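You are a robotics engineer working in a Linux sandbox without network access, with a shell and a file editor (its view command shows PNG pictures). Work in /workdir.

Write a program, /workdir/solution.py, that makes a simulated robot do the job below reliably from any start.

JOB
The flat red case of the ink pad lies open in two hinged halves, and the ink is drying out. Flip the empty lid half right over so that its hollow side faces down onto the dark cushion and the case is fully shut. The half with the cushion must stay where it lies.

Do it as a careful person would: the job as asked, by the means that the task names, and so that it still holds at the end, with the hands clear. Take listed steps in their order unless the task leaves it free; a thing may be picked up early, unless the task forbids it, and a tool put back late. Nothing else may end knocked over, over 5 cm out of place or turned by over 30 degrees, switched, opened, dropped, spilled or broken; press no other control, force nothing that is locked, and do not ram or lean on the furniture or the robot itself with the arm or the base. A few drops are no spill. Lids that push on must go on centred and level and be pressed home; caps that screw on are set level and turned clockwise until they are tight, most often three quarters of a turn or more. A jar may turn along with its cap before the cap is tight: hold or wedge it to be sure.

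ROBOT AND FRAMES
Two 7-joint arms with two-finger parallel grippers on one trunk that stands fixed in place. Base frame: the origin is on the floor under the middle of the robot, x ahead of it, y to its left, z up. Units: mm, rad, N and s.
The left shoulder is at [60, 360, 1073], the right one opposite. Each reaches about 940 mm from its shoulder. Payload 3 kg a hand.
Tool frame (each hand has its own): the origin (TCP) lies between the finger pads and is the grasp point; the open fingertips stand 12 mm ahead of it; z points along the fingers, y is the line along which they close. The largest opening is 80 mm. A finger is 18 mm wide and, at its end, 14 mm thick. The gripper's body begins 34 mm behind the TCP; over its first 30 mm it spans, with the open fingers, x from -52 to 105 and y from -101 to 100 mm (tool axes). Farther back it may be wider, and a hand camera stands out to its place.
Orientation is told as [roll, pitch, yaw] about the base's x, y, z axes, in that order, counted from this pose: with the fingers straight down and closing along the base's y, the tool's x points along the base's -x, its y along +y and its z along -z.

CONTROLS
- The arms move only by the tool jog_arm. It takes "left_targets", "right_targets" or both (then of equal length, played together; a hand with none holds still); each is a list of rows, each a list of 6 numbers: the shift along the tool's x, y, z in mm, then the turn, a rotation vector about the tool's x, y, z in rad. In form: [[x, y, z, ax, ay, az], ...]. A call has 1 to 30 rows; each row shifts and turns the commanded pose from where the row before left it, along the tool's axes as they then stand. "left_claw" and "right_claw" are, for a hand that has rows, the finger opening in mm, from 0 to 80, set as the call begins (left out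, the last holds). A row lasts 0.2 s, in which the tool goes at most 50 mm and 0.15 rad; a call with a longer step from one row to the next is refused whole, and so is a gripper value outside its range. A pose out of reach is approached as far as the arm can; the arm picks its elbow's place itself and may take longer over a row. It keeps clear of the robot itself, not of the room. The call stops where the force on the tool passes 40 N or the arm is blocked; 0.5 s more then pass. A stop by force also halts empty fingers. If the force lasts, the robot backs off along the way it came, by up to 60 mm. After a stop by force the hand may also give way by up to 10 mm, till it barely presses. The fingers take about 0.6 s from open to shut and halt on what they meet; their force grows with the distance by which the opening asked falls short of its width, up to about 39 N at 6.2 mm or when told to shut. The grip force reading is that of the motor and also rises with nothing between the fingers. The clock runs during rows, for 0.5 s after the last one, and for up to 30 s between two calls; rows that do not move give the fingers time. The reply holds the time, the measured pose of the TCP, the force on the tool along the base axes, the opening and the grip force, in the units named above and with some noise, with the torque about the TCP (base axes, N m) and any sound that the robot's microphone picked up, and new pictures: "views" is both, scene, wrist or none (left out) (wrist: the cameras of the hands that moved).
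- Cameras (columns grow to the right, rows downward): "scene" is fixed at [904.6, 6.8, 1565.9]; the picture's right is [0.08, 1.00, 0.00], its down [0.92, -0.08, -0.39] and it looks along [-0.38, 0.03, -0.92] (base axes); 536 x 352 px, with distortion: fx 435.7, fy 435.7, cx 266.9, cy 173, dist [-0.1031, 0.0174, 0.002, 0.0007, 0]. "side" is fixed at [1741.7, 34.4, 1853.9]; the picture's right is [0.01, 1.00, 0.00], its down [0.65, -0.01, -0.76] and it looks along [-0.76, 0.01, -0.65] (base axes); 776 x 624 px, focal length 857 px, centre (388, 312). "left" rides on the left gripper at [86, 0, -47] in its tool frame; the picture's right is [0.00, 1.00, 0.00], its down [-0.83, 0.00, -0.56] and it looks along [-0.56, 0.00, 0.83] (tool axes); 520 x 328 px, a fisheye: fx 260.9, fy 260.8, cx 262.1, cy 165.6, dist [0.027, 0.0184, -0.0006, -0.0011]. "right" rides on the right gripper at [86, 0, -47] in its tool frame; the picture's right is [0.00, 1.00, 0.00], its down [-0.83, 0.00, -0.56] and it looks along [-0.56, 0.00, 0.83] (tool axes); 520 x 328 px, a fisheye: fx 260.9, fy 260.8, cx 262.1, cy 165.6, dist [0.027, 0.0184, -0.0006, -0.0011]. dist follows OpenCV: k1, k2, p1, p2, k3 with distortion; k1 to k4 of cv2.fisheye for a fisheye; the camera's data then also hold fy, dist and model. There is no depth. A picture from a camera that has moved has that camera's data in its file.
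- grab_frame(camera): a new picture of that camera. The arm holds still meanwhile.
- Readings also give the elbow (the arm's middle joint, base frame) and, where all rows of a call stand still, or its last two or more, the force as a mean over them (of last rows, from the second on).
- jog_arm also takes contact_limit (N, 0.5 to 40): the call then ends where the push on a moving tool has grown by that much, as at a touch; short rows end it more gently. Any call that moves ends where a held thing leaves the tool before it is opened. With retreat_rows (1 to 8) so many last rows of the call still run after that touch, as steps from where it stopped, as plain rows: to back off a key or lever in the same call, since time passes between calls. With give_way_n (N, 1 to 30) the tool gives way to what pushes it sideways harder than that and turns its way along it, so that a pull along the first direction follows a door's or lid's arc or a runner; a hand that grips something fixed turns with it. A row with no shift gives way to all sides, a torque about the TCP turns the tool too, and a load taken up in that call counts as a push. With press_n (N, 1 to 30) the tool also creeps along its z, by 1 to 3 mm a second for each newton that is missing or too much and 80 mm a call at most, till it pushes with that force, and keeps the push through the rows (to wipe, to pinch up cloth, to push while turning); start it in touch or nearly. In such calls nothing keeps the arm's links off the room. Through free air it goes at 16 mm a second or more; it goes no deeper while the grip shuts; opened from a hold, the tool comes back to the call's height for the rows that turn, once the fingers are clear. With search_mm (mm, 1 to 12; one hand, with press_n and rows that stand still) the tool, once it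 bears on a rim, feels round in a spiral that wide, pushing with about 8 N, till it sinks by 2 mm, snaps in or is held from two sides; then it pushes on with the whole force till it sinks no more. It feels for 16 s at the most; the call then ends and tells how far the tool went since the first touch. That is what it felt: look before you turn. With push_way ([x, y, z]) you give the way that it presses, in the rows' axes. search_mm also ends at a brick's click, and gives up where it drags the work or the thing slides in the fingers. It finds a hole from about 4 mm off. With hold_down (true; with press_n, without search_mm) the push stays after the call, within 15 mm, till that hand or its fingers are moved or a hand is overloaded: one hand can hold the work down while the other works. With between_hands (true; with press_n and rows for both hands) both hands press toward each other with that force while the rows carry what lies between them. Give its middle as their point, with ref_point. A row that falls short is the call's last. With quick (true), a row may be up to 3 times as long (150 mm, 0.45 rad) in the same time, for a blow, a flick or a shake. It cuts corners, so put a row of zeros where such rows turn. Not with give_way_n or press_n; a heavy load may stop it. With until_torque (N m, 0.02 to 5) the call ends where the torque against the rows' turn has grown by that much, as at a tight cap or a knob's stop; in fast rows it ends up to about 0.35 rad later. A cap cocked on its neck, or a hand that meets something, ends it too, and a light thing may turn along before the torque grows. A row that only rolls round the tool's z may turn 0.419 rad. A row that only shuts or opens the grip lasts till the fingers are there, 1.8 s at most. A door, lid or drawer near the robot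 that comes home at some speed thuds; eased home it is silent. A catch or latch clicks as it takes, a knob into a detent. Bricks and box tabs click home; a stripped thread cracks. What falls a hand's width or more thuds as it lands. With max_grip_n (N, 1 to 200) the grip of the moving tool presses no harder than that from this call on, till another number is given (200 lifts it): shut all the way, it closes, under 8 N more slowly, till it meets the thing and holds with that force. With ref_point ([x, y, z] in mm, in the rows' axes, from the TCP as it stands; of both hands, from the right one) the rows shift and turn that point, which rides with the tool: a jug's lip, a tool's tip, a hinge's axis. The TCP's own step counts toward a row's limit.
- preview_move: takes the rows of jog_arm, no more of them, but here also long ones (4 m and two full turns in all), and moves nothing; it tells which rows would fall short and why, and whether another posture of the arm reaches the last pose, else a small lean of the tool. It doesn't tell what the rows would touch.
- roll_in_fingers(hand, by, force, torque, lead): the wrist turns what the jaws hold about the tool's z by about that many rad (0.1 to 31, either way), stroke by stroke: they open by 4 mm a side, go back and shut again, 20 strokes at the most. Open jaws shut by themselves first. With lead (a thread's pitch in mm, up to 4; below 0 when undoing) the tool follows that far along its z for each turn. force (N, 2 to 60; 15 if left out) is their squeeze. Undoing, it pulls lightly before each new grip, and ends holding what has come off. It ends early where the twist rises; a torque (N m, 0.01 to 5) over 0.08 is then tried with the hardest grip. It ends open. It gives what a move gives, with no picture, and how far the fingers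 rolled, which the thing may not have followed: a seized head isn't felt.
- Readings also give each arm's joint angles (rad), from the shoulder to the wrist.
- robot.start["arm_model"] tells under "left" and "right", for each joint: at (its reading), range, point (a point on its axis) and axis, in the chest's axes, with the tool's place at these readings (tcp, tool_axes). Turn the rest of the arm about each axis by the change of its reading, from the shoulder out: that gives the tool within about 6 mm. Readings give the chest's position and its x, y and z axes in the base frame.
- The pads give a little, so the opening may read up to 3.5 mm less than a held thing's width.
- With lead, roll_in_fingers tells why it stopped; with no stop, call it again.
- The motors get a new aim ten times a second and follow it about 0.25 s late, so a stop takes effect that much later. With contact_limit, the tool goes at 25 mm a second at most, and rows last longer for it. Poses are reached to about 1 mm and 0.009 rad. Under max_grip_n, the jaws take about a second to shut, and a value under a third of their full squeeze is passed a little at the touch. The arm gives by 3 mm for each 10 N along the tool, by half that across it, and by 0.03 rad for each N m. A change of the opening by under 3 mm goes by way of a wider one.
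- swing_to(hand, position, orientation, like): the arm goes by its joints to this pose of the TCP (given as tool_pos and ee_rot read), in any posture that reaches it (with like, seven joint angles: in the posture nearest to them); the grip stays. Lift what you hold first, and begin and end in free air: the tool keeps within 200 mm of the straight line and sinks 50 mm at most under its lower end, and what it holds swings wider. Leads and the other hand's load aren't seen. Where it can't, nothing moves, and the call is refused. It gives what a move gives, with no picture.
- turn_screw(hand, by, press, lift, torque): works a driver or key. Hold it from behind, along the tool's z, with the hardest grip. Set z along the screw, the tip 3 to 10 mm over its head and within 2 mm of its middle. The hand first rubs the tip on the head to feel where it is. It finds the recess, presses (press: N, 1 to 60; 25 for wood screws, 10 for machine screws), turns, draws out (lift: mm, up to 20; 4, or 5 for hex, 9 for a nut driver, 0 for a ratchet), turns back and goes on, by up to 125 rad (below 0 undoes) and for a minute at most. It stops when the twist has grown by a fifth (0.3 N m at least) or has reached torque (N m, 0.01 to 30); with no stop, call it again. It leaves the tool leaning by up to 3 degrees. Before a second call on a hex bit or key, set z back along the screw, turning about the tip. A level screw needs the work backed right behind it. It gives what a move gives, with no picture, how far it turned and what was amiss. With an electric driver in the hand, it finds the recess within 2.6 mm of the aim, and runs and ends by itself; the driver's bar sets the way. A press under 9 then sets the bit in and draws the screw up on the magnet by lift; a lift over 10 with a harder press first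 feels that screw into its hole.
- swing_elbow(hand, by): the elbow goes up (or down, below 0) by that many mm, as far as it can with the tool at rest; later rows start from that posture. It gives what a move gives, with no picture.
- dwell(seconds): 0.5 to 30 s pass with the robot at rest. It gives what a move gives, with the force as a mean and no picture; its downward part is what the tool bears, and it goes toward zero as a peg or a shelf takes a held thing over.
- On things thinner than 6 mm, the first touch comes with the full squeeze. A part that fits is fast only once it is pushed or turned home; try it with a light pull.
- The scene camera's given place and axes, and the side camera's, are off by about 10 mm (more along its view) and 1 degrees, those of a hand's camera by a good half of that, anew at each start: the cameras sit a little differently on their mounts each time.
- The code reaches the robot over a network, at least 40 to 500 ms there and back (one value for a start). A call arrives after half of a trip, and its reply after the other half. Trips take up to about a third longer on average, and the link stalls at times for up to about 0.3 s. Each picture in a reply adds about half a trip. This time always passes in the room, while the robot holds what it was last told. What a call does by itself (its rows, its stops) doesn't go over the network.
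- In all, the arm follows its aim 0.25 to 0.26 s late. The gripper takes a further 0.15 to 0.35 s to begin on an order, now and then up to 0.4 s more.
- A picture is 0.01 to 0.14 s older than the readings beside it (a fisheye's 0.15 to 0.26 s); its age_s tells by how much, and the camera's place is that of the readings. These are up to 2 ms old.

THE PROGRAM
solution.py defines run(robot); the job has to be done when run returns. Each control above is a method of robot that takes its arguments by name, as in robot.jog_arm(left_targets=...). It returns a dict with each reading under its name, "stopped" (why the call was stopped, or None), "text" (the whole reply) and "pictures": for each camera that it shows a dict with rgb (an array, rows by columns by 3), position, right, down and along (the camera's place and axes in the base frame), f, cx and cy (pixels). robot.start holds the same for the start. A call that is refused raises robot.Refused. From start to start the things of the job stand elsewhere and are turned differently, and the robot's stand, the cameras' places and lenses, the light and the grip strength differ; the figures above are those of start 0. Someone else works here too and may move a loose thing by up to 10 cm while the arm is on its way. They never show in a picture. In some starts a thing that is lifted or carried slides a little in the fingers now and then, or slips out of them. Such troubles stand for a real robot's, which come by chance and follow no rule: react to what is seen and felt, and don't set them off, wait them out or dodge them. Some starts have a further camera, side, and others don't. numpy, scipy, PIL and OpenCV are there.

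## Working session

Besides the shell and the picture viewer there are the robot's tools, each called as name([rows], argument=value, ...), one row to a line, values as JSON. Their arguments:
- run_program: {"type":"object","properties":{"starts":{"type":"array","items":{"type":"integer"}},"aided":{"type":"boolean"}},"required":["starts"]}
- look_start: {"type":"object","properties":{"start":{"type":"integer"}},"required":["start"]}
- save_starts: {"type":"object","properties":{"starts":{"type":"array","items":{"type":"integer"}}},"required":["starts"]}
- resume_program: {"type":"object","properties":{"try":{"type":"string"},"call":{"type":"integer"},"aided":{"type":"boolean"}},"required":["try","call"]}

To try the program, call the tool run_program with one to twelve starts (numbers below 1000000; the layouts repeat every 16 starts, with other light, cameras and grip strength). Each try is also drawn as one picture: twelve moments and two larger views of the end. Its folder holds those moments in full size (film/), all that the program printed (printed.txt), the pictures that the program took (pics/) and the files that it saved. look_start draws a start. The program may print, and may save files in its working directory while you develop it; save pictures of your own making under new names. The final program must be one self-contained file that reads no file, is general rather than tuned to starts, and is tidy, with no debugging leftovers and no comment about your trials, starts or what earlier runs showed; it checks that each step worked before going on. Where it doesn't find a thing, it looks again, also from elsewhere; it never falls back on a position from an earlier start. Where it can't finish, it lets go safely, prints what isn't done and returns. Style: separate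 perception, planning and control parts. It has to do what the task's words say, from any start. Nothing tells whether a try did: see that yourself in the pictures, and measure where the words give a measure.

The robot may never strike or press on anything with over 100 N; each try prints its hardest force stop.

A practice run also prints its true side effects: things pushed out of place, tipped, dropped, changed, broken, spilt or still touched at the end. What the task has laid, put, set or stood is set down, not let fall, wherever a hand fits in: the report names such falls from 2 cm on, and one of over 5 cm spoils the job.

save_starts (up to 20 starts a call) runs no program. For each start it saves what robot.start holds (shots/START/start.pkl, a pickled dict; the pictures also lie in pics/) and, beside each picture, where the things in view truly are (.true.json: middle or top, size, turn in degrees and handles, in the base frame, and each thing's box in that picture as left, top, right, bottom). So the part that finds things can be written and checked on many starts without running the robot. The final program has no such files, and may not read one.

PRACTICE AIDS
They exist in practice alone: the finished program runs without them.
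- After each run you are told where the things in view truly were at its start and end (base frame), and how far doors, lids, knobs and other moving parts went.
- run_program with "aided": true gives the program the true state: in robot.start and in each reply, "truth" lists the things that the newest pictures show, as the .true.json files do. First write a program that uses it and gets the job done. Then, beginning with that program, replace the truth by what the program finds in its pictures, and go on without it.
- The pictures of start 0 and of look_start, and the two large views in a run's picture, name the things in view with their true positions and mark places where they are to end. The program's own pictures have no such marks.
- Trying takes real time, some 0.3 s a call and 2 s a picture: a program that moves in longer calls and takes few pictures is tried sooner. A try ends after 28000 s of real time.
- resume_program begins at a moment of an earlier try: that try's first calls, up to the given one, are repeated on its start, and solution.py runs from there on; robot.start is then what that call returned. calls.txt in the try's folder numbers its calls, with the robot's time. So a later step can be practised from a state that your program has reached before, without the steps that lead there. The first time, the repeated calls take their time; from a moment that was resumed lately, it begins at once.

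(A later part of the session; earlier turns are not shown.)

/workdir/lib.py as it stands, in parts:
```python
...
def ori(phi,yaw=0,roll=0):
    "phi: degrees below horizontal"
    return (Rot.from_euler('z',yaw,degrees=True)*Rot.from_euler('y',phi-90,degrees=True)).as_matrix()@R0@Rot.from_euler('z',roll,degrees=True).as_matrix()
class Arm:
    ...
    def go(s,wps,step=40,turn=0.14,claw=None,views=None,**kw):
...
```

run_program(starts=[0], aided=true)

```text
start 0: the program ran to its end; ended at 19 s after 9 calls; force stops 0; side effects: none; picture: runs/002_start0/film.png
truly, at the start (base frame, mm): ink pad lid middle [713.0, 0.0, 762.0], turned to 179.0 degrees (shut 0.0, open 179.0); ink pad middle [785.0, 0.0, 767.0], turned 90.0 degrees
truly, at the end (base frame, mm): ink pad lid middle [713.0, 0.0, 762.0], turned to 179.0 degrees (shut 0.0, open 179.0); ink pad middle [785.0, 0.0, 767.0], turned 90.0 degrees; curved needle middle [1048.0, 101.0, 763.0], turned 84.0 degrees
truly, parts that move: ink pad lid turns from 0 (shut) to 179 (open) degrees: 179 at the start, 179 to 179 on the way, 179 at the end
7.5 -49.2 919. ] err [-1.5  0.8  1. ] rot 0.006 F [0.1, 1.1, -0.5] q [1.29, 0.586, -0.771, 2.082, 0.363, 0.208, 1.927]
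      {'name': 'ink pad lid', 'centre': [713.0, 0.0, 762.0], 'pivot': [749.0, 0.0, 768.0], 'now': 179.0}
      {'name': 'ink pad', 'centre': [785.0, 0.0, 767.0], 'yaw': 90.0, 'tilt': 0}
t 14.4 at [647.5 -49.2 918.7] err [-1.5  0.8  0.7] rot 0.804 F [-0.6, 0.2, 0.2] q [1.754, 1.374, -1.428, 1.969, 1.567, 0.852, 2.073]
      {'name': 'ink pad lid', 'centre': [713.0, 0.0, 762.0], 'pivot': [749.0, 0.0, 768.0], 'now': 179.0}
      {'name': 'ink pad', 'centre': [785.0, 0.0, 767.0], 'yaw': 90.0, 'tilt': 0}
t 15.3 at [647.6 -49.7 918.5] err [-61.4 -49.7  90.5] rot 0.861 F [-0.3, 1.0, 0.4] q [1.754, 1.374, -1.426, 1.969, 1.566, 0.85, 2.073]
      {'name': 'ink pad lid', 'centre': [713.0, 0.0, 762.0], 'pivot': [749.0, 0.0, 768.0], 'now': 179.0}
      {'name': 'ink pad', 'centre': [785.0, 0.0, 767.0], 'yaw': 90.0, 'tilt': 0}
t 16.7 at [647.3 -49.3 916.7] err [  8.3 -49.3 108.7] rot 1.049 F [-0.2, 0.0, 0.1] q [1.756, 1.372, -1.421, 1.972, 1.58, 0.838, 2.079]
      {'name': 'ink pad lid', 'centre': [713.0, 0.0, 762.0], 'pivot': [749.0, 0.0, 768.0], 'now': 179.0}
      {'name': 'ink pad', 'centre': [785.0, 0.0, 767.0], 'yaw': 90.0, 'tilt': 0}
t 18.9 at [640.6 -13.4 787.1] err [  1.6 -13.4  49.1] rot 0.318 F [0.6, -0.5, 0.0] q [1.738, 1.721, -1.168, 1.634, 2.871, 0.042, 1.833]
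      {'name': 'ink pad lid', 'centre': [713.0, 0.0, 762.0], 'pivot': [749.0, 0.0, 768.0], 'now': 179.0}
      {'name': 'ink pad', 'centre': [785.0, 0.0, 767.0], 'yaw': 90.0, 'tilt': 0}
clock: 18.9
left_tool_pos: [548.3, 297.2, 996.9]
left_ee_rot: [0.0, 0.0, 0.0]
left_ft_force: [-0.9, 0.4, 1.1]
left_wrist_torque: [-0.02, -0.02, -0.01]
left_finger_gap: 80.1
left_grip_force: 0.0
left_joint angles: [0.08, -0.068, 0.049, 2.356, 0.003, 0.853, 0.126]
left_elbow: [117.9, 348.9, 1395.8]
right_tool_pos: [640.6, -13.4, 787.1]
right_ee_rot: [0.398, 1.128, -2.627]
right_ft_force: [0.6, -0.5, 0.0]
right_wrist_torque: [-0.02, -0.01, 0.0]
right_finger_gap: 0.2
right_grip_force: 30.0
right_joint angles: [1.738, 1.721, -1.168, 1.634, 2.871, 0.042, 1.833]
right_elbow: [86.6, -46.2, 995.1]
right hand out of reach, approached as far as the arm can: row 7 (row 7: joint 2, 5 at its end (1 is at the shoulder); short by 10.0 mm and 0.07 rad)
right joints allow a turn about the tool's z of: [0.175, -5.411]
chest position: [-0.1, -0.2, 1073.1]
chest axes: [[1.0, 0.0, 0.0], [0.0, 1.0, 0.0], [0.0, 0.0, 1.0]]
```

```bash
cd /workdir; ls runs/002_start0 runs/002_start0/pics; cat runs/002_start0/printed.txt | grep -v "'name'" ; cat runs/002_start0/calls.txt | cut -c1-200
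cat > mont.py <<'E'
import sys
from PIL import Image
out,cols,sc=sys.argv[1],int(sys.argv[2]),float(sys.argv[3])
ims=[Image.open(f).convert('RGB') for f in sys.argv[4:]]
ims=[i.resize((int(i.width*sc),int(i.height*sc)),Image.LANCZOS) for i in ims]
w=max(i.width for i in ims);h=max(i.height for i in ims)
M=Image.new('RGB',(w*cols,h*((len(ims)+cols-1)//cols)))
for k,i in enumerate(ims): M.paste(i,(k%cols*w,k//cols*h))
M.save(out)
E
python3 mont.py m.png 2 1.8 $(ls runs/002_start0/pics/*right.png | head -5 | tail -4)
```

```text
runs/002_start0:
calls.txt
film
film.png
pics
printed.txt
solution.py

runs/002_start0/pics:
000_left.json
000_left.png
000_right.json
000_right.png
000_scene.json
000_scene.png
000_side.json
000_side.png
001_right.json
001_right.png
001_scene.json
001_scene.png
002_right.json
002_right.png
002_scene.json
002_scene.png
003_right.json
003_right.png
003_scene.json
003_scene.png
007_right.json
007_right.png
007_scene.json
007_scene.png
008_right.json
008_right.png
008_scene.json
008_scene.png
009_right.json
009_right.png
009_scene.json
009_scene.png
010_right.json
010_right.png
010_scene.json
010_scene.png
t 2.3 at [748.2   1.2 886.7] err [-0.8  1.2 -1.3] rot 0.003 F [0.1, 0.5, 0.1] q [0.417, 0.976, 0.112, 1.038, -0.103, 1.136, 0.525]
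t 3.6 at [ 7.689e+02 -7.000e-01  8.128e+02] err [-0.1 -0.7 -0.2] rot 0.002 F [-0.9, -0.5, -0.3] q [0.422, 1.204, 0.101, 0.81, -0.103, 1.131, 0.503]
t 6.3 at [729.9 -99.9 827.9] err [ 0.9  0.1 -0.1] rot 0.009 F [0.1, -0.8, 0.1] q [0.003, 0.829, 0.407, 1.592, -0.246, 0.665, -0.766]
t 9.0 at [650.6 -50.6 919.6] err [ 1.6 -0.6  1.6] rot 0.005 F [-0.9, -0.8, -0.7] q [0.89, 0.456, -0.429, 2.073, -0.401, 0.211, 0.92]
t 12.0 at [647.5 -49.2 919. ] err [-1.5  0.8  1. ] rot 0.006 F [0.1, 1.1, -0.5] q [1.29, 0.586, -0.771, 2.082, 0.363, 0.208, 1.927]
t 14.4 at [647.5 -49.2 918.7] err [-1.5  0.8  0.7] rot 0.804 F [-0.6, 0.2, 0.2] q [1.754, 1.374, -1.428, 1.969, 1.567, 0.852, 2.073]
t 15.3 at [647.6 -49.7 918.5] err [-61.4 -49.7  90.5] rot 0.861 F [-0.3, 1.0, 0.4] q [1.754, 1.374, -1.426, 1.969, 1.566, 0.85, 2.073]
t 16.7 at [647.3 -49.3 916.7] err [  8.3 -49.3 108.7] rot 1.049 F [-0.2, 0.0, 0.1] q [1.756, 1.372, -1.421, 1.972, 1.58, 0.838, 2.079]
t 18.9 at [640.6 -13.4 787.1] err [  1.6 -13.4  49.1] rot 0.318 F [0.6, -0.5, 0.0] q [1.738, 1.721, -1.168, 1.634, 2.871, 0.042, 1.833]
clock: 18.9
left_tool_pos: [548.3, 297.2, 996.9]
left_ee_rot: [0.0, 0.0, 0.0]
left_ft_force: [-0.9, 0.4, 1.1]
left_wrist_torque: [-0.02, -0.02, -0.01]
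left_finger_gap: 80.1
left_grip_force: 0.0
left_joint angles: [0.08, -0.068, 0.049, 2.356, 0.003, 0.853, 0.126]
left_elbow: [117.9, 348.9, 1395.8]
right_tool_pos: [640.6, -13.4, 787.1]
right_ee_rot: [0.398, 1.128, -2.627]
right_ft_force: [0.6, -0.5, 0.0]
right_wrist_torque: [-0.02, -0.01, 0.0]
right_finger_gap: 0.2
right_grip_force: 30.0
right_joint angles: [1.738, 1.721, -1.168, 1.634, 2.871, 0.042, 1.833]
right_elbow: [86.6, -46.2, 995.1]
right hand out of reach, approached as far as the arm can: row 7 (row 7: joint 2, 5 at its end (1 is at the shoulder); short by 10.0 mm and 0.07 rad)
right joints allow a turn about the tool's z of: [0.175, -5.411]
chest position: [-0.1, -0.2, 1073.1]
chest axes: [[1.0, 0.0, 0.0], [0.0, 1.0, 0.0], [0.0, 0.0, 1.0]]
1 2.3 s jog_arm
2 3.6 s jog_arm
3 6.3 s jog_arm
4 9.0 s jog_arm
5 12.0 s jog_arm
6 14.4 s jog_arm
7 15.3 s jog_arm
8 16.7 s jog_arm
9 18.9 s jog_arm
```

View /workdir/m.png

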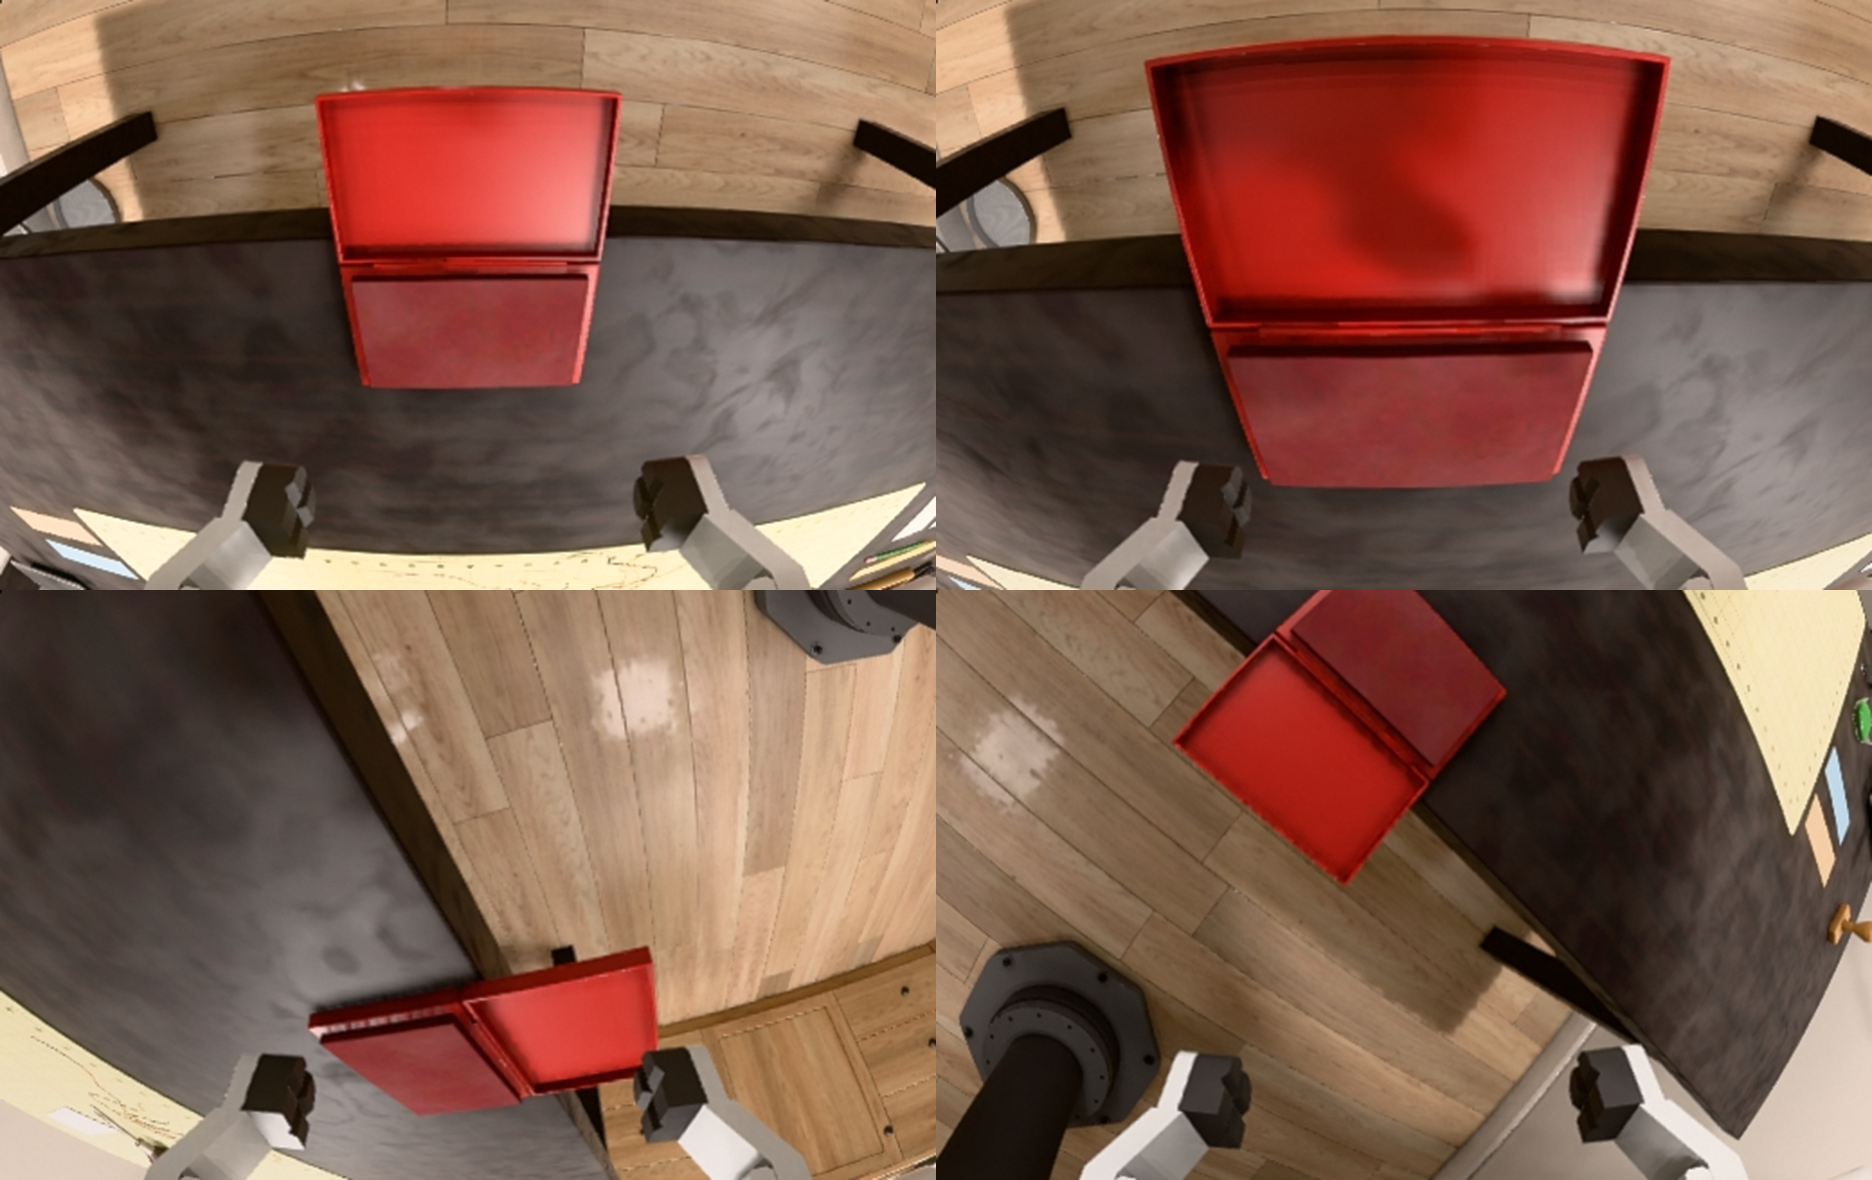

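View /workdir/runs/002_start0/film.png

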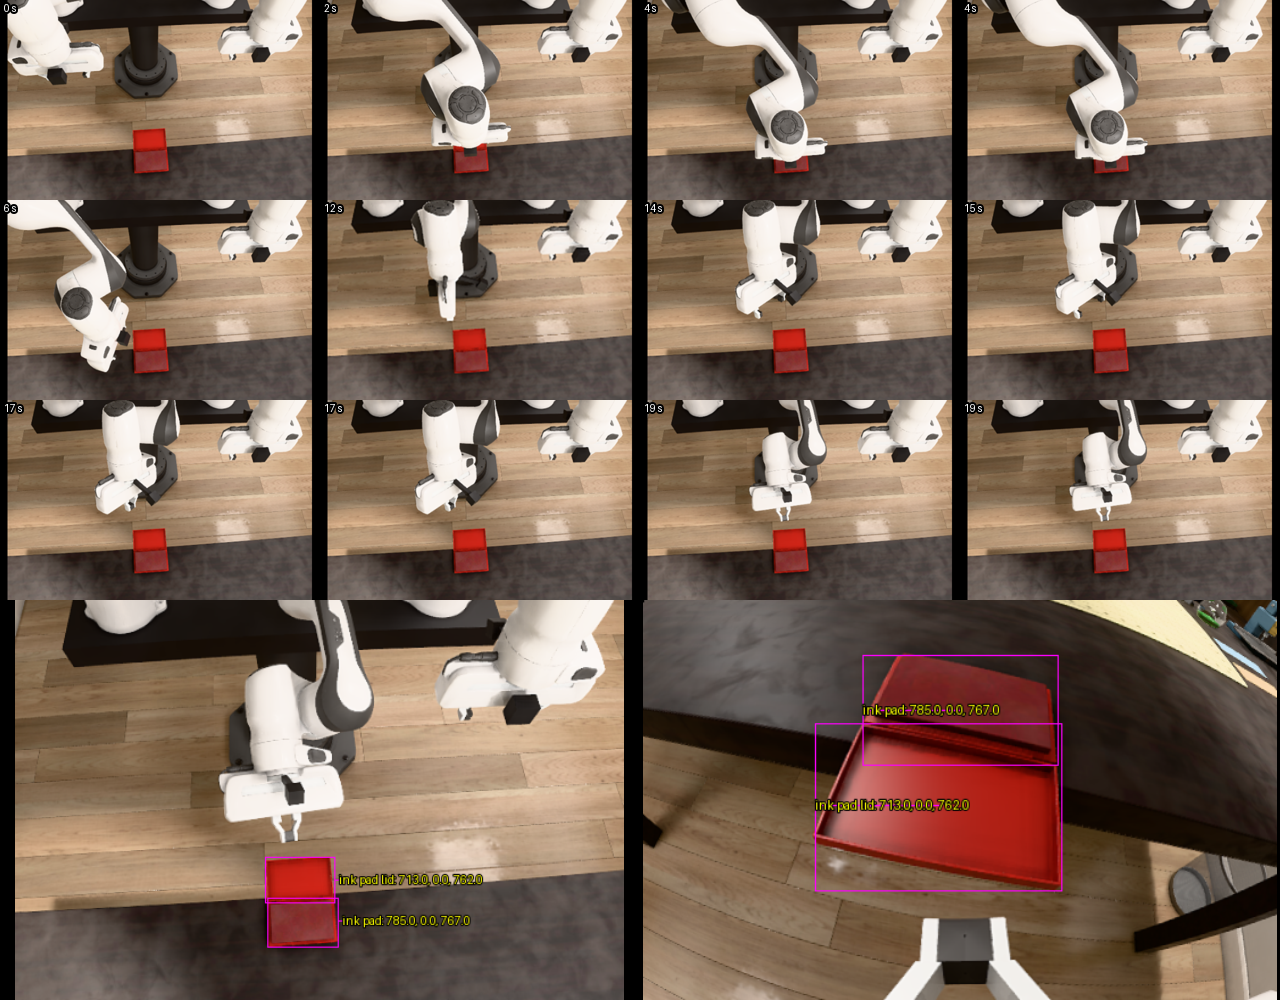

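```bash
cd /workdir; cat > kin.py <<'E'
import numpy as np,pickle
from scipy.spatial.transform import Rotation as Rot
from scipy.optimize import least_squares
from lib import ori
S=pickle.load(open('shots/0/start.pkl','rb'))
class K:
    def __init__(s,side):
        m=S['arm_model'][side]; s.at=np.array(m['at']); s.rg=np.array(m['range']); s.pt=np.array(m['point'])+[0,0,1073]; s.ax=np.array(m['axis']); s.ax/=np.linalg.norm(s.ax,axis=1)[:,None]
        s.tcp=np.array(m['tcp'])+[0,0,1073]; s.R=np.array(m['tool_axes']).T
    def fk(s,q):
        R=np.eye(3);t=np.zeros(3);P=[];A=[]
        for i in range(7):
            P.append(R@s.pt[i]+t);A.append(R@s.ax[i])
            a=s.ax[i];th=q[i]-s.at[i];Kx=np.array([[0,-a[2],a[1]],[a[2],0,-a[0]],[-a[1],a[0],0]])
            r=np.eye(3)+np.sin(th)*Kx+(1-np.cos(th))*Kx@Kx
            t=t+R@(s.pt[i]-r@s.pt[i]);R=R@r
        return R@s.tcp+t,R@s.R,np.array(P),np.array(A)
    def ik(s,p,R,q):
        q=np.array(q,float)
        for it in range(150):
            c,C,P,A=s.fk(q)
            e=np.r_[p-c,200*Rot.from_matrix(R@C.T).as_rotvec()]
            if np.linalg.norm(e)<0.2:break
            J=np.r_[np.cross(A,c-P).T,200*A.T]
            e2=e*min(1,40/np.linalg.norm(e))
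            for k in range(3):
                dq=J.T@np.linalg.solve(J@J.T+100*np.eye(6),e2)
                bad=((q+dq<s.rg[:,0])|(q+dq>s.rg[:,1]))&(np.abs(J).sum(0)>0)
                if not bad.any():break
                J[:,bad]=0
            q=np.clip(q+dq,*s.rg.T)
        return q,np.linalg.norm(e)
if __name__=='__main__':
    np.set_printoptions(precision=2,suppress=True,linewidth=150)
    k=K('right')
    for name,p in [('near under',(690,-80,750)),('near under0',(690,-20,750)),('far under',(790,-20,750)),('far top',(850,-20,835)),('far press',(865,-25,790)),('far press2',(880,-25,790))]:
        print(name)
        for phi in (0,15,25,35,45,55,65,75):
          for yaw in (22,):
            q,e=k.ik(np.array(p,float),ori(phi,yaw),k.at)
            print('  ',phi,yaw,round(e,1),q)
E
python3 kin.py
```

```text
near under
   0 22 110.7 [ 1.33  1.46 -0.84  1.81  0.62 -0.54  0.68]
   15 22 84.5 [ 1.45  1.63 -1.03  1.85  0.33 -0.43  1.14]
   25 22 60.5 [ 1.32  1.49 -0.95  1.85  0.13 -0.53  1.06]
   35 22 47.5 [ 0.76  0.93 -0.43  2.01 -0.31 -0.57  0.57]
   45 22 0.0 [ 0.63  0.98 -0.27  1.92 -0.18 -0.54  0.38]
   55 22 0.0 [ 0.51  0.9  -0.14  1.91 -0.26 -0.29  0.34]
   65 22 0.0 [ 0.39  0.85 -0.01  1.87 -0.26 -0.02  0.27]
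   75 22 0.0 [ 0.33  0.85  0.08  1.78 -0.22  0.26  0.19]
near under0
   0 22 102.2 [ 1.39  1.52 -0.87  1.7   0.72 -0.46  0.63]
   15 22 45.5 [ 1.44  1.72 -1.05  1.74  0.41 -0.55  1.13]
   25 22 53.6 [ 1.47  1.71 -1.16  1.76 -0.01 -0.44  1.5 ]
   35 22 60.4 [ 0.98  1.05 -0.55  1.95 -0.19 -0.46  0.7 ]
   45 22 0.0 [ 0.81  1.05 -0.39  1.82 -0.2  -0.46  0.57]
   55 22 0.0 [ 0.64  0.95 -0.21  1.8  -0.31 -0.21  0.51]
   65 22 0.1 [ 0.49  0.9  -0.03  1.75 -0.31  0.06  0.4 ]
   75 22 0.0 [ 0.41  0.91  0.08  1.66 -0.25  0.33  0.29]
far under
   0 22 84.7 [ 0.93  1.58 -0.67  1.17  0.74 -0.5   0.25]
   15 22 26.1 [ 0.97  1.69 -0.92  1.2   0.34 -0.55  0.82]
   25 22 19.7 [ 0.83  1.46 -0.65  1.28 -0.   -0.5   0.73]
   35 22 0.0 [ 0.63  1.29 -0.33  1.37 -0.13 -0.45  0.46]
   45 22 0.0 [ 0.52  1.19 -0.16  1.39 -0.26 -0.22  0.41]
   55 22 0.0 [ 0.42  1.14 -0.01  1.36 -0.28  0.03  0.3 ]
   65 22 0.0 [ 0.37  1.14  0.08  1.28 -0.24  0.3   0.21]
   75 22 0.1 [ 0.36  1.18  0.11  1.11 -0.19  0.6   0.15]
far top
   0 22 32.4 [ 0.42  1.72  0.06  0.47  0.08 -0.56 -0.13]
   15 22 11.8 [ 0.84  1.72 -1.24  1.01  0.04 -0.51  1.3 ]
   25 22 0.0 [ 0.56  1.3  -0.32  1.16 -0.13 -0.44  0.43]
   35 22 0.1 [ 0.45  1.19 -0.14  1.22 -0.26 -0.23  0.37]
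   45 22 0.0 [ 0.37  1.14  0.01  1.21 -0.27  0.01  0.26]
   55 22 0.1 [ 0.34  1.13  0.09  1.13 -0.23  0.28  0.17]
   65 22 0.2 [ 0.34  1.18  0.12  0.95 -0.19  0.58  0.11]
   75 22 4.4 [ 0.41  1.35 -0.01  0.55 -0.    0.97  0.03]
far press
   0 22 105.6 [ 0.34  1.7   0.2   0.46 -0.13 -0.53 -0.09]
   15 22 2.8 [ 0.43  1.7  -0.11  0.59  0.06 -0.45  0.06]
   25 22 0.1 [ 0.48  1.5  -0.27  0.89 -0.13 -0.37  0.39]
   35 22 0.0 [ 0.4   1.37 -0.09  0.99 -0.25 -0.19  0.32]
   45 22 0.0 [ 0.35  1.31  0.04  1.01 -0.26  0.04  0.21]
   55 22 0.0 [ 0.33  1.3   0.1   0.92 -0.22  0.31  0.13]
   65 22 0.0 [ 0.35  1.42  0.13  0.63 -0.17  0.67  0.06]
   75 22 20.3 [ 0.4   1.36 -0.    0.67  0.    0.79  0.01]
far press2
   0 22 48.9 [ 0.29  1.66  0.35  0.64 -0.12 -0.56 -0.27]
   15 22 16.6 [ 0.42  1.68 -0.15  0.57  0.04 -0.38  0.12]
   25 22 0.0 [ 0.41  1.62 -0.18  0.64 -0.19 -0.25  0.36]
   35 22 0.0 [ 0.36  1.45 -0.02  0.83 -0.27 -0.11  0.27]
   45 22 0.0 [ 0.33  1.39  0.08  0.85 -0.25  0.12  0.16]
   55 22 0.0 [ 0.33  1.42  0.12  0.71 -0.2   0.41  0.08]
   65 22 11.3 [ 0.39  1.64 -0.    0.2   0.    0.85  0.01]
   75 22 32.4 [ 0.52  1.38 -0.33  0.68  0.4   0.76 -0.11]
```

```bash
cd /workdir; cat lib.py > solution.py; cat >> solution.py <<'E'
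def run(robot):
    H=np.array([t for t in robot.start['truth'] if t['name']=='ink pad lid'][0]['pivot'])
    a=Arm(robot,'right')
    R=ori(47,10)
    def at(th,r=60):
        C=H+[-r*np.cos(np.radians(th)),-10,r*np.sin(np.radians(th))]
        return (C-R@[-9,0,12],R)
    a.go([(H+[-120,-10,80],R)],claw=0,views='both')
    a.go([(H+[-110,-10,-20],R)],views='both')
    a.go([at(-25)],views='both')
    for th in range(-15,150,10):
        a.go([at(th-5),at(th)],step=5,views='both')
        if th in (45,): robot.dwell(seconds=1)
    print(a.last['text'])
    a.go([(H+[-20,-10,100],R)],views='both')
E
```

```text
(no output)
```

run_program(starts=[0], aided=true)

```text
start 0: the program ran to its end; ended at 33 s after 22 calls; force stops 0; side effects: none; picture: runs/003_start0/film.png
truly, at the start (base frame, mm): ink pad lid middle [713.0, 0.0, 762.0], turned to 179.0 degrees (shut 0.0, open 179.0); ink pad middle [785.0, 0.0, 767.0], turned 90.0 degrees
truly, at the end (base frame, mm): ink pad lid middle [798.0, 2.0, 774.0], turned to -0.0 degrees (shut 0.0, open 179.0); ink pad middle [798.0, 2.0, 767.0], turned 94.0 degrees; curved needle middle [1048.0, 101.0, 763.0], turned 84.0 degrees; red thread tail middle [1108.0, 79.0, 763.0]; curved needle middle [1112.0, 82.0, 763.0], turned 6.0 degrees; red thread middle [1118.0, 99.0, 763.0]; yellow thread middle [1117.0, 147.0, 763.0]
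truly, parts that move: ink pad lid turns from 0 (shut) to 179 (open) degrees: 179 at the start, -0 to 179 on the way, -0 at the end
68.0], 'now': 79.2}
      {'name': 'ink pad', 'centre': [799.0, 2.0, 767.0], 'yaw': 94.0, 'tilt': 0}
t 26.7 at [759.4 -12.3 825.8] err [-0.4  0.3  0.8] rot 0.01 F [-0.7, 0.2, -0.7] q [0.691, 0.942, -0.379, 1.562, -0.834, -0.056, 1.243]
      {'name': 'ink pad lid', 'centre': [769.0, 0.0, 804.0], 'pivot': [763.0, -1.0, 768.0], 'now': 69.3}
      {'name': 'ink pad', 'centre': [799.0, 2.0, 767.0], 'yaw': 94.0, 'tilt': 0}
t 28.4 at [768.2 -12.9 819.9] err [-0.7 -0.3  0.1] rot 0.003 F [0.1, 0.6, 0.5] q [0.684, 0.977, -0.382, 1.52, -0.822, -0.052, 1.244]
{'heard': 'thud'}
      {'name': 'ink pad lid', 'centre': [798.0, 2.0, 774.0], 'pivot': [763.0, -1.0, 768.0], 'now': -0.0}
      {'name': 'ink pad', 'centre': [798.0, 2.0, 767.0], 'yaw': 94.0, 'tilt': 0}
t 29.9 at [777.7 -12.6 813.3] err [ 0.8 -0.   0.2] rot 0.003 F [-0.3, 0.3, 0.0] q [0.649, 1.007, -0.347, 1.471, -0.812, -0.035, 1.215]
      {'name': 'ink pad lid', 'centre': [798.0, 2.0, 774.0], 'pivot': [763.0, -1.0, 768.0], 'now': -0.0}
      {'name': 'ink pad', 'centre': [798.0, 2.0, 767.0], 'yaw': 94.0, 'tilt': 0}
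t 31.2 at [783.9 -11.2 804.9] err [ 0.3  1.4 -0.2] rot 0.01 F [-0.8, -0.6, 0.8] q [0.621, 1.04, -0.321, 1.428, -0.803, -0.035, 1.194]
      {'name': 'ink pad lid', 'centre': [798.0, 2.0, 774.0], 'pivot': [763.0, -1.0, 768.0], 'now': -0.0}
      {'name': 'ink pad', 'centre': [798.0, 2.0, 767.0], 'yaw': 94.0, 'tilt': 0}
clock: 31.2
left_tool_pos: [548.2, 297.3, 997.0]
left_ee_rot: [0.0, 0.0, 0.0]
left_ft_force: [-0.4, 0.9, 0.0]
left_wrist_torque: [-0.02, 0.0, -0.01]
left_finger_gap: 80.1
left_grip_force: 0.0
left_joint angles: [0.08, -0.068, 0.049, 2.356, 0.003, 0.853, 0.126]
left_elbow: [117.9, 348.9, 1395.8]
right_tool_pos: [783.9, -11.2, 804.9]
right_ee_rot: [0.01, -0.754, 0.174]
right_ft_force: [-0.8, -0.6, 0.8]
right_wrist_torque: [-0.02, -0.02, -0.05]
right_finger_gap: 0.0
right_grip_force: 28.7
right_joint angles: [0.621, 1.04, -0.321, 1.428, -0.803, -0.035, 1.194]
right_elbow: [326.7, -200.5, 1165.0]
right joints allow a turn about the tool's z of: [2.443, -5.061]
chest position: [-0.2, -0.1, 1073.1]
chest axes: [[1.0, 0.0, 0.0001], [0.0, 1.0, -0.0001], [-0.0001, 0.0001, 1.0]]
t 32.6 at [729.6 -12.4 867.3] err [ 0.6 -2.4 -0.7] rot 0.004 F [0.4, -0.3, 0.0] q [0.78, 0.799, -0.449, 1.709, -0.956, -0.052, 1.374]
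      {'name': 'ink pad lid', 'centre': [798.0, 2.0, 774.0], 'pivot': [763.0, -1.0, 768.0], 'now': -0.0}
      {'name': 'ink pad', 'centre': [798.0, 2.0, 767.0], 'yaw': 94.0, 'tilt': 0}
```

```bash
cd /workdir; cat runs/003_start0/printed.txt | cut -c1-170
```

```text
t 2.1 at [629.4  -9.8 848.1] err [0.4 0.2 0.1] rot 0.007 F [0.4, -0.9, -0.3] q [1.304, 0.867, -0.92, 2.032, -0.866, -0.302, 1.578]
      {'name': 'ink pad lid', 'centre': [713.0, 0.0, 762.0], 'pivot': [749.0, 0.0, 768.0], 'now': 179.0}
      {'name': 'ink pad', 'centre': [785.0, 0.0, 767.0], 'yaw': 90.0, 'tilt': 0}
t 3.4 at [638.8 -10.4 749.3] err [-0.2 -0.4  1.3] rot 0.006 F [-0.7, 0.5, 0.6] q [1.293, 1.196, -0.908, 1.909, -0.627, -0.424, 1.576]
      {'name': 'ink pad lid', 'centre': [713.0, 0.0, 762.0], 'pivot': [749.0, 0.0, 768.0], 'now': 179.0}
      {'name': 'ink pad', 'centre': [785.0, 0.0, 767.0], 'yaw': 90.0, 'tilt': 0}
t 4.6 at [679.5 -11.6 744.4] err [-0.6  1.  -0.9] rot 0.006 F [-1.0, 0.2, 1.3] q [1.138, 1.192, -0.824, 1.758, -0.679, -0.358, 1.539]
      {'name': 'ink pad lid', 'centre': [716.0, 0.0, 762.0], 'pivot': [752.0, 0.0, 768.0], 'now': 179.0}
      {'name': 'ink pad', 'centre': [787.0, 1.0, 767.0], 'yaw': 91.0, 'tilt': 0}
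t 6.1 at [677.8 -14.4 754.9] err [ 1.3 -1.8 -0.2] rot 0.004 F [-0.1, 0.7, -0.2] q [1.131, 1.148, -0.813, 1.784, -0.703, -0.353, 1.529]
      {'name': 'ink pad lid', 'centre': [718.0, 0.0, 764.0], 'pivot': [754.0, 0.0, 768.0], 'now': 176.1}
      {'name': 'ink pad', 'centre': [789.0, 1.0, 767.0], 'yaw': 91.0, 'tilt': 0}
t 7.6 at [674.7 -11.4 764.4] err [ 0.   1.2 -1. ] rot 0.004 F [-0.5, -0.4, 0.1] q [1.14, 1.121, -0.813, 1.805, -0.712, -0.342, 1.524]
      {'name': 'ink pad lid', 'centre': [718.0, 0.0, 767.0], 'pivot': [755.0, 1.0, 768.0], 'now': 172.1}
      {'name': 'ink pad', 'centre': [790.0, 1.0, 767.0], 'yaw': 91.0, 'tilt': 0}
t 9.2 at [674.  -12.3 776.8] err [-0.7  0.3  0.9] rot 0.01 F [-1.2, -0.3, 0.9] q [1.157, 1.091, -0.826, 1.831, -0.712, -0.333, 1.518]
      {'name': 'ink pad lid', 'centre': [720.0, -1.0, 771.0], 'pivot': [756.0, 0.0, 768.0], 'now': 164.7}
      {'name': 'ink pad', 'centre': [792.0, 1.0, 767.0], 'yaw': 92.0, 'tilt': 0}
t 10.5 at [677.6 -12.7 786.5] err [ 1.1 -0.1  0.3] rot 0.004 F [0.2, -0.7, -1.0] q [1.121, 1.047, -0.794, 1.826, -0.75, -0.314, 1.499]
      {'name': 'ink pad lid', 'centre': [724.0, -2.0, 775.0], 'pivot': [760.0, 0.0, 768.0], 'now': 158.7}
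      {'name': 'ink pad', 'centre': [795.0, 2.0, 767.0], 'yaw': 93.0, 'tilt': 0}
t 11.9 at [680.9 -12.1 796.1] err [0.8 0.5 0.1] rot 0.004 F [-0.5, 0.1, 0.0] q [1.103, 1.016, -0.778, 1.826, -0.768, -0.293, 1.489]
      {'name': 'ink pad lid', 'centre': [727.0, -2.0, 779.0], 'pivot': [761.0, 0.0, 768.0], 'now': 151.6}
      {'name': 'ink pad', 'centre': [797.0, 2.0, 767.0], 'yaw': 93.0, 'tilt': 0}
t 13.2 at [685.  -12.9 804.7] err [-0.3 -0.3 -0.4] rot 0.01 F [-0.3, 1.6, 0.3] q [1.098, 0.997, -0.775, 1.824, -0.778, -0.274, 1.477]
      {'name': 'ink pad lid', 'centre': [729.0, -2.0, 784.0], 'pivot': [762.0, 0.0, 768.0], 'now': 144.5}
      {'name': 'ink pad', 'centre': [798.0, 2.0, 767.0], 'yaw': 94.0, 'tilt': 0}
t 14.7 at [691.5 -12.6 813.7] err [-0.5 -0.   0.6] rot 0.005 F [0.4, 0.0, 0.1] q [1.063, 0.97, -0.747, 1.81, -0.794, -0.258, 1.463]
      {'name': 'ink pad lid', 'centre': [733.0, -3.0, 788.0], 'pivot': [763.0, -1.0, 768.0], 'now': 135.9}
      {'name': 'ink pad', 'centre': [798.0, 2.0, 767.0], 'yaw': 94.0, 'tilt': 0}
t 17.9 at [699.6 -13.6 819.2] err [-0.4 -1.  -0.6] rot 0.009 F [-0.5, -0.7, -0.4] q [1.002, 0.939, -0.688, 1.785, -0.82, -0.23, 1.442]
      {'name': 'ink pad lid', 'centre': [736.0, -3.0, 792.0], 'pivot': [763.0, -1.0, 768.0], 'now': 128.0}
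      {'name': 'ink pad', 'centre': [798.0, 2.0, 767.0], 'yaw': 94.0, 'tilt': 0}
t 19.4 at [709.6 -11.7 825.6] err [0.5 0.9 0.6] rot 0.004 F [-0.1, 0.8, 0.7] q [0.942, 0.916, -0.627, 1.752, -0.841, -0.182, 1.41]
      {'name': 'ink pad lid', 'centre': [741.0, -2.0, 797.0], 'pivot': [763.0, -1.0, 768.0], 'now': 117.8}
      {'name': 'ink pad', 'centre': [798.0, 2.0, 767.0], 'yaw': 94.0, 'tilt': 0}
t 20.7 at [718.4 -12.4 828.1] err [-0.5  0.2 -0.5] rot 0.002 F [1.0, 0.8, 0.2] q [0.911, 0.916, -0.602, 1.724, -0.843, -0.164, 1.395]
      {'name': 'ink pad lid', 'centre': [745.0, -2.0, 799.0], 'pivot': [763.0, -1.0, 768.0], 'now': 109.7}
      {'name': 'ink pad', 'centre': [798.0, 2.0, 767.0], 'yaw': 94.0, 'tilt': 0}
t 22.3 at [728.8 -12.4 830.4] err [-0.4  0.2 -0. ] rot 0.002 F [0.1, -0.6, 0.8] q [0.857, 0.913, -0.548, 1.688, -0.846, -0.134, 1.361]
      {'name': 'ink pad lid', 'centre': [750.0, -2.0, 802.0], 'pivot': [763.0, -1.0, 768.0], 'now': 99.9}
      {'name': 'ink pad', 'centre': [798.0, 2.0, 767.0], 'yaw': 94.0, 'tilt': 0}
t 23.8 at [739.9 -13.2 830.3] err [ 0.2 -0.6 -0.1] rot 0.004 F [0.0, 0.8, -0.3] q [0.805, 0.92, -0.497, 1.648, -0.845, -0.11, 1.328]
      {'name': 'ink pad lid', 'centre': [757.0, -1.0, 804.0], 'pivot': [763.0, -1.0, 768.0], 'now': 89.3}
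      {'name': 'ink pad', 'centre': [798.0, 2.0, 767.0], 'yaw': 94.0, 'tilt': 0}
t 25.4 at [750.5 -12.6 827.9] err [ 0.5 -0.  -0.7] rot 0.004 F [0.6, 0.4, 1.0] q [0.757, 0.934, -0.45, 1.604, -0.838, -0.086, 1.297]
      {'name': 'ink pad lid', 'centre': [763.0, -1.0, 804.0], 'pivot': [763.0, -1.0, 768.0], 'now': 79.2}
      {'name': 'ink pad', 'centre': [799.0, 2.0, 767.0], 'yaw': 94.0, 'tilt': 0}
t 26.7 at [759.4 -12.3 825.8] err [-0.4  0.3  0.8] rot 0.01 F [-0.7, 0.2, -0.7] q [0.691, 0.942, -0.379, 1.562, -0.834, -0.056, 1.243]
      {'name': 'ink pad lid', 'centre': [769.0, 0.0, 804.0], 'pivot': [763.0, -1.0, 768.0], 'now': 69.3}
      {'name': 'ink pad', 'centre': [799.0, 2.0, 767.0], 'yaw': 94.0, 'tilt': 0}
t 28.4 at [768.2 -12.9 819.9] err [-0.7 -0.3  0.1] rot 0.003 F [0.1, 0.6, 0.5] q [0.684, 0.977, -0.382, 1.52, -0.822, -0.052, 1.244]
{'heard': 'thud'}
      {'name': 'ink pad lid', 'centre': [798.0, 2.0, 774.0], 'pivot': [763.0, -1.0, 768.0], 'now': -0.0}
      {'name': 'ink pad', 'centre': [798.0, 2.0, 767.0], 'yaw': 94.0, 'tilt': 0}
t 29.9 at [777.7 -12.6 813.3] err [ 0.8 -0.   0.2] rot 0.003 F [-0.3, 0.3, 0.0] q [0.649, 1.007, -0.347, 1.471, -0.812, -0.035, 1.215]
      {'name': 'ink pad lid', 'centre': [798.0, 2.0, 774.0], 'pivot': [763.0, -1.0, 768.0], 'now': -0.0}
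      {'name': 'ink pad', 'centre': [798.0, 2.0, 767.0], 'yaw': 94.0, 'tilt': 0}
t 31.2 at [783.9 -11.2 804.9] err [ 0.3  1.4 -0.2] rot 0.01 F [-0.8, -0.6, 0.8] q [0.621, 1.04, -0.321, 1.428, -0.803, -0.035, 1.194]
      {'name': 'ink pad lid', 'centre': [798.0, 2.0, 774.0], 'pivot': [763.0, -1.0, 768.0], 'now': -0.0}
      {'name': 'ink pad', 'centre': [798.0, 2.0, 767.0], 'yaw': 94.0, 'tilt': 0}
clock: 31.2
left_tool_pos: [548.2, 297.3, 997.0]
left_ee_rot: [0.0, 0.0, 0.0]
left_ft_force: [-0.4, 0.9, 0.0]
left_wrist_torque: [-0.02, 0.0, -0.01]
left_finger_gap: 80.1
left_grip_force: 0.0
left_joint angles: [0.08, -0.068, 0.049, 2.356, 0.003, 0.853, 0.126]
left_elbow: [117.9, 348.9, 1395.8]
right_tool_pos: [783.9, -11.2, 804.9]
right_ee_rot: [0.01, -0.754, 0.174]
right_ft_force: [-0.8, -0.6, 0.8]
right_wrist_torque: [-0.02, -0.02, -0.05]
right_finger_gap: 0.0
right_grip_force: 28.7
right_joint angles: [0.621, 1.04, -0.321, 1.428, -0.803, -0.035, 1.194]
right_elbow: [326.7, -200.5, 1165.0]
right joints allow a turn about the tool's z of: [2.443, -5.061]
chest position: [-0.2, -0.1, 1073.1]
chest axes: [[1.0, 0.0, 0.0001], [0.0, 1.0, -0.0001], [-0.0001, 0.0001, 1.0]]
t 32.6 at [729.6 -12.4 867.3] err [ 0.6 -2.4 -0.7] rot 0.004 F [0.4, -0.3, 0.0] q [0.78, 0.799, -0.449, 1.709, -0.956, -0.052, 1.374]
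      {'name': 'ink pad lid', 'centre': [798.0, 2.0, 774.0], 'pivot': [763.0, -1.0, 768.0], 'now': -0.0}
      {'name': 'ink pad', 'centre': [798.0, 2.0, 767.0], 'yaw': 94.0, 'tilt': 0}
```

View /workdir/runs/003_start0/film.png

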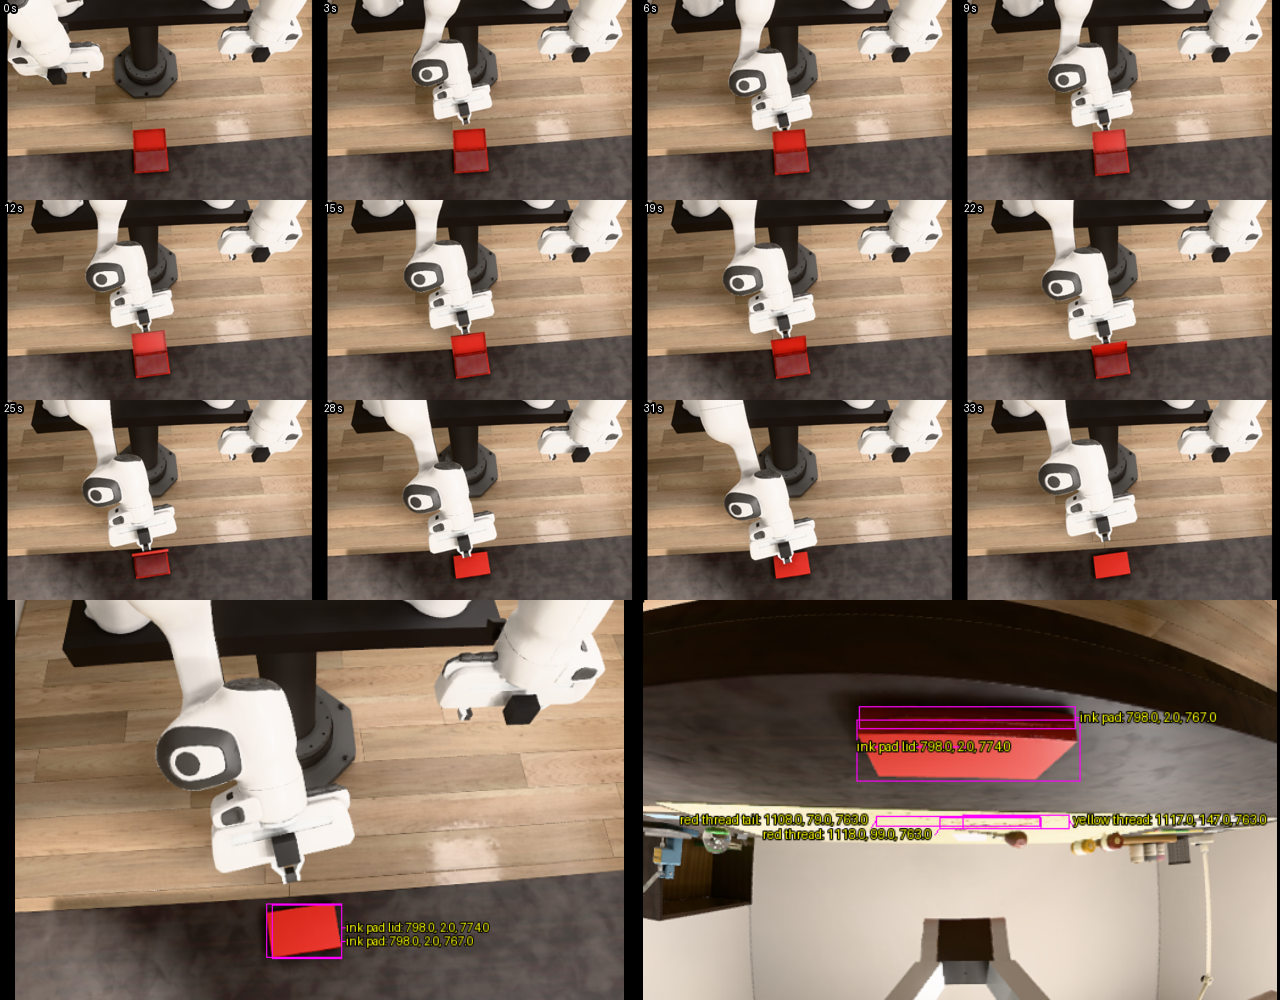

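```bash
cd /workdir; ls runs/003_start0/pics | grep right.png | tr '\n' ' '; P=runs/003_start0/pics; python3 mont.py m.png 3 1.3 $P/002_right.png $P/003_right.png $P/005_right.png $P/008_right.png $P/010_right.png $P/014_right.png $P/017_right.png $P/019_right.png $P/021_right.png
```

```text
000_right.png 001_right.png 002_right.png 003_right.png 004_right.png 005_right.png 006_right.png 007_right.png 008_right.png 009_right.png 010_right.png 012_right.png 013_right.png 014_right.png 015_right.png 016_right.png 017_right.png 018_right.png 019_right.png 020_right.png 021_right.png 022_right.png 
```

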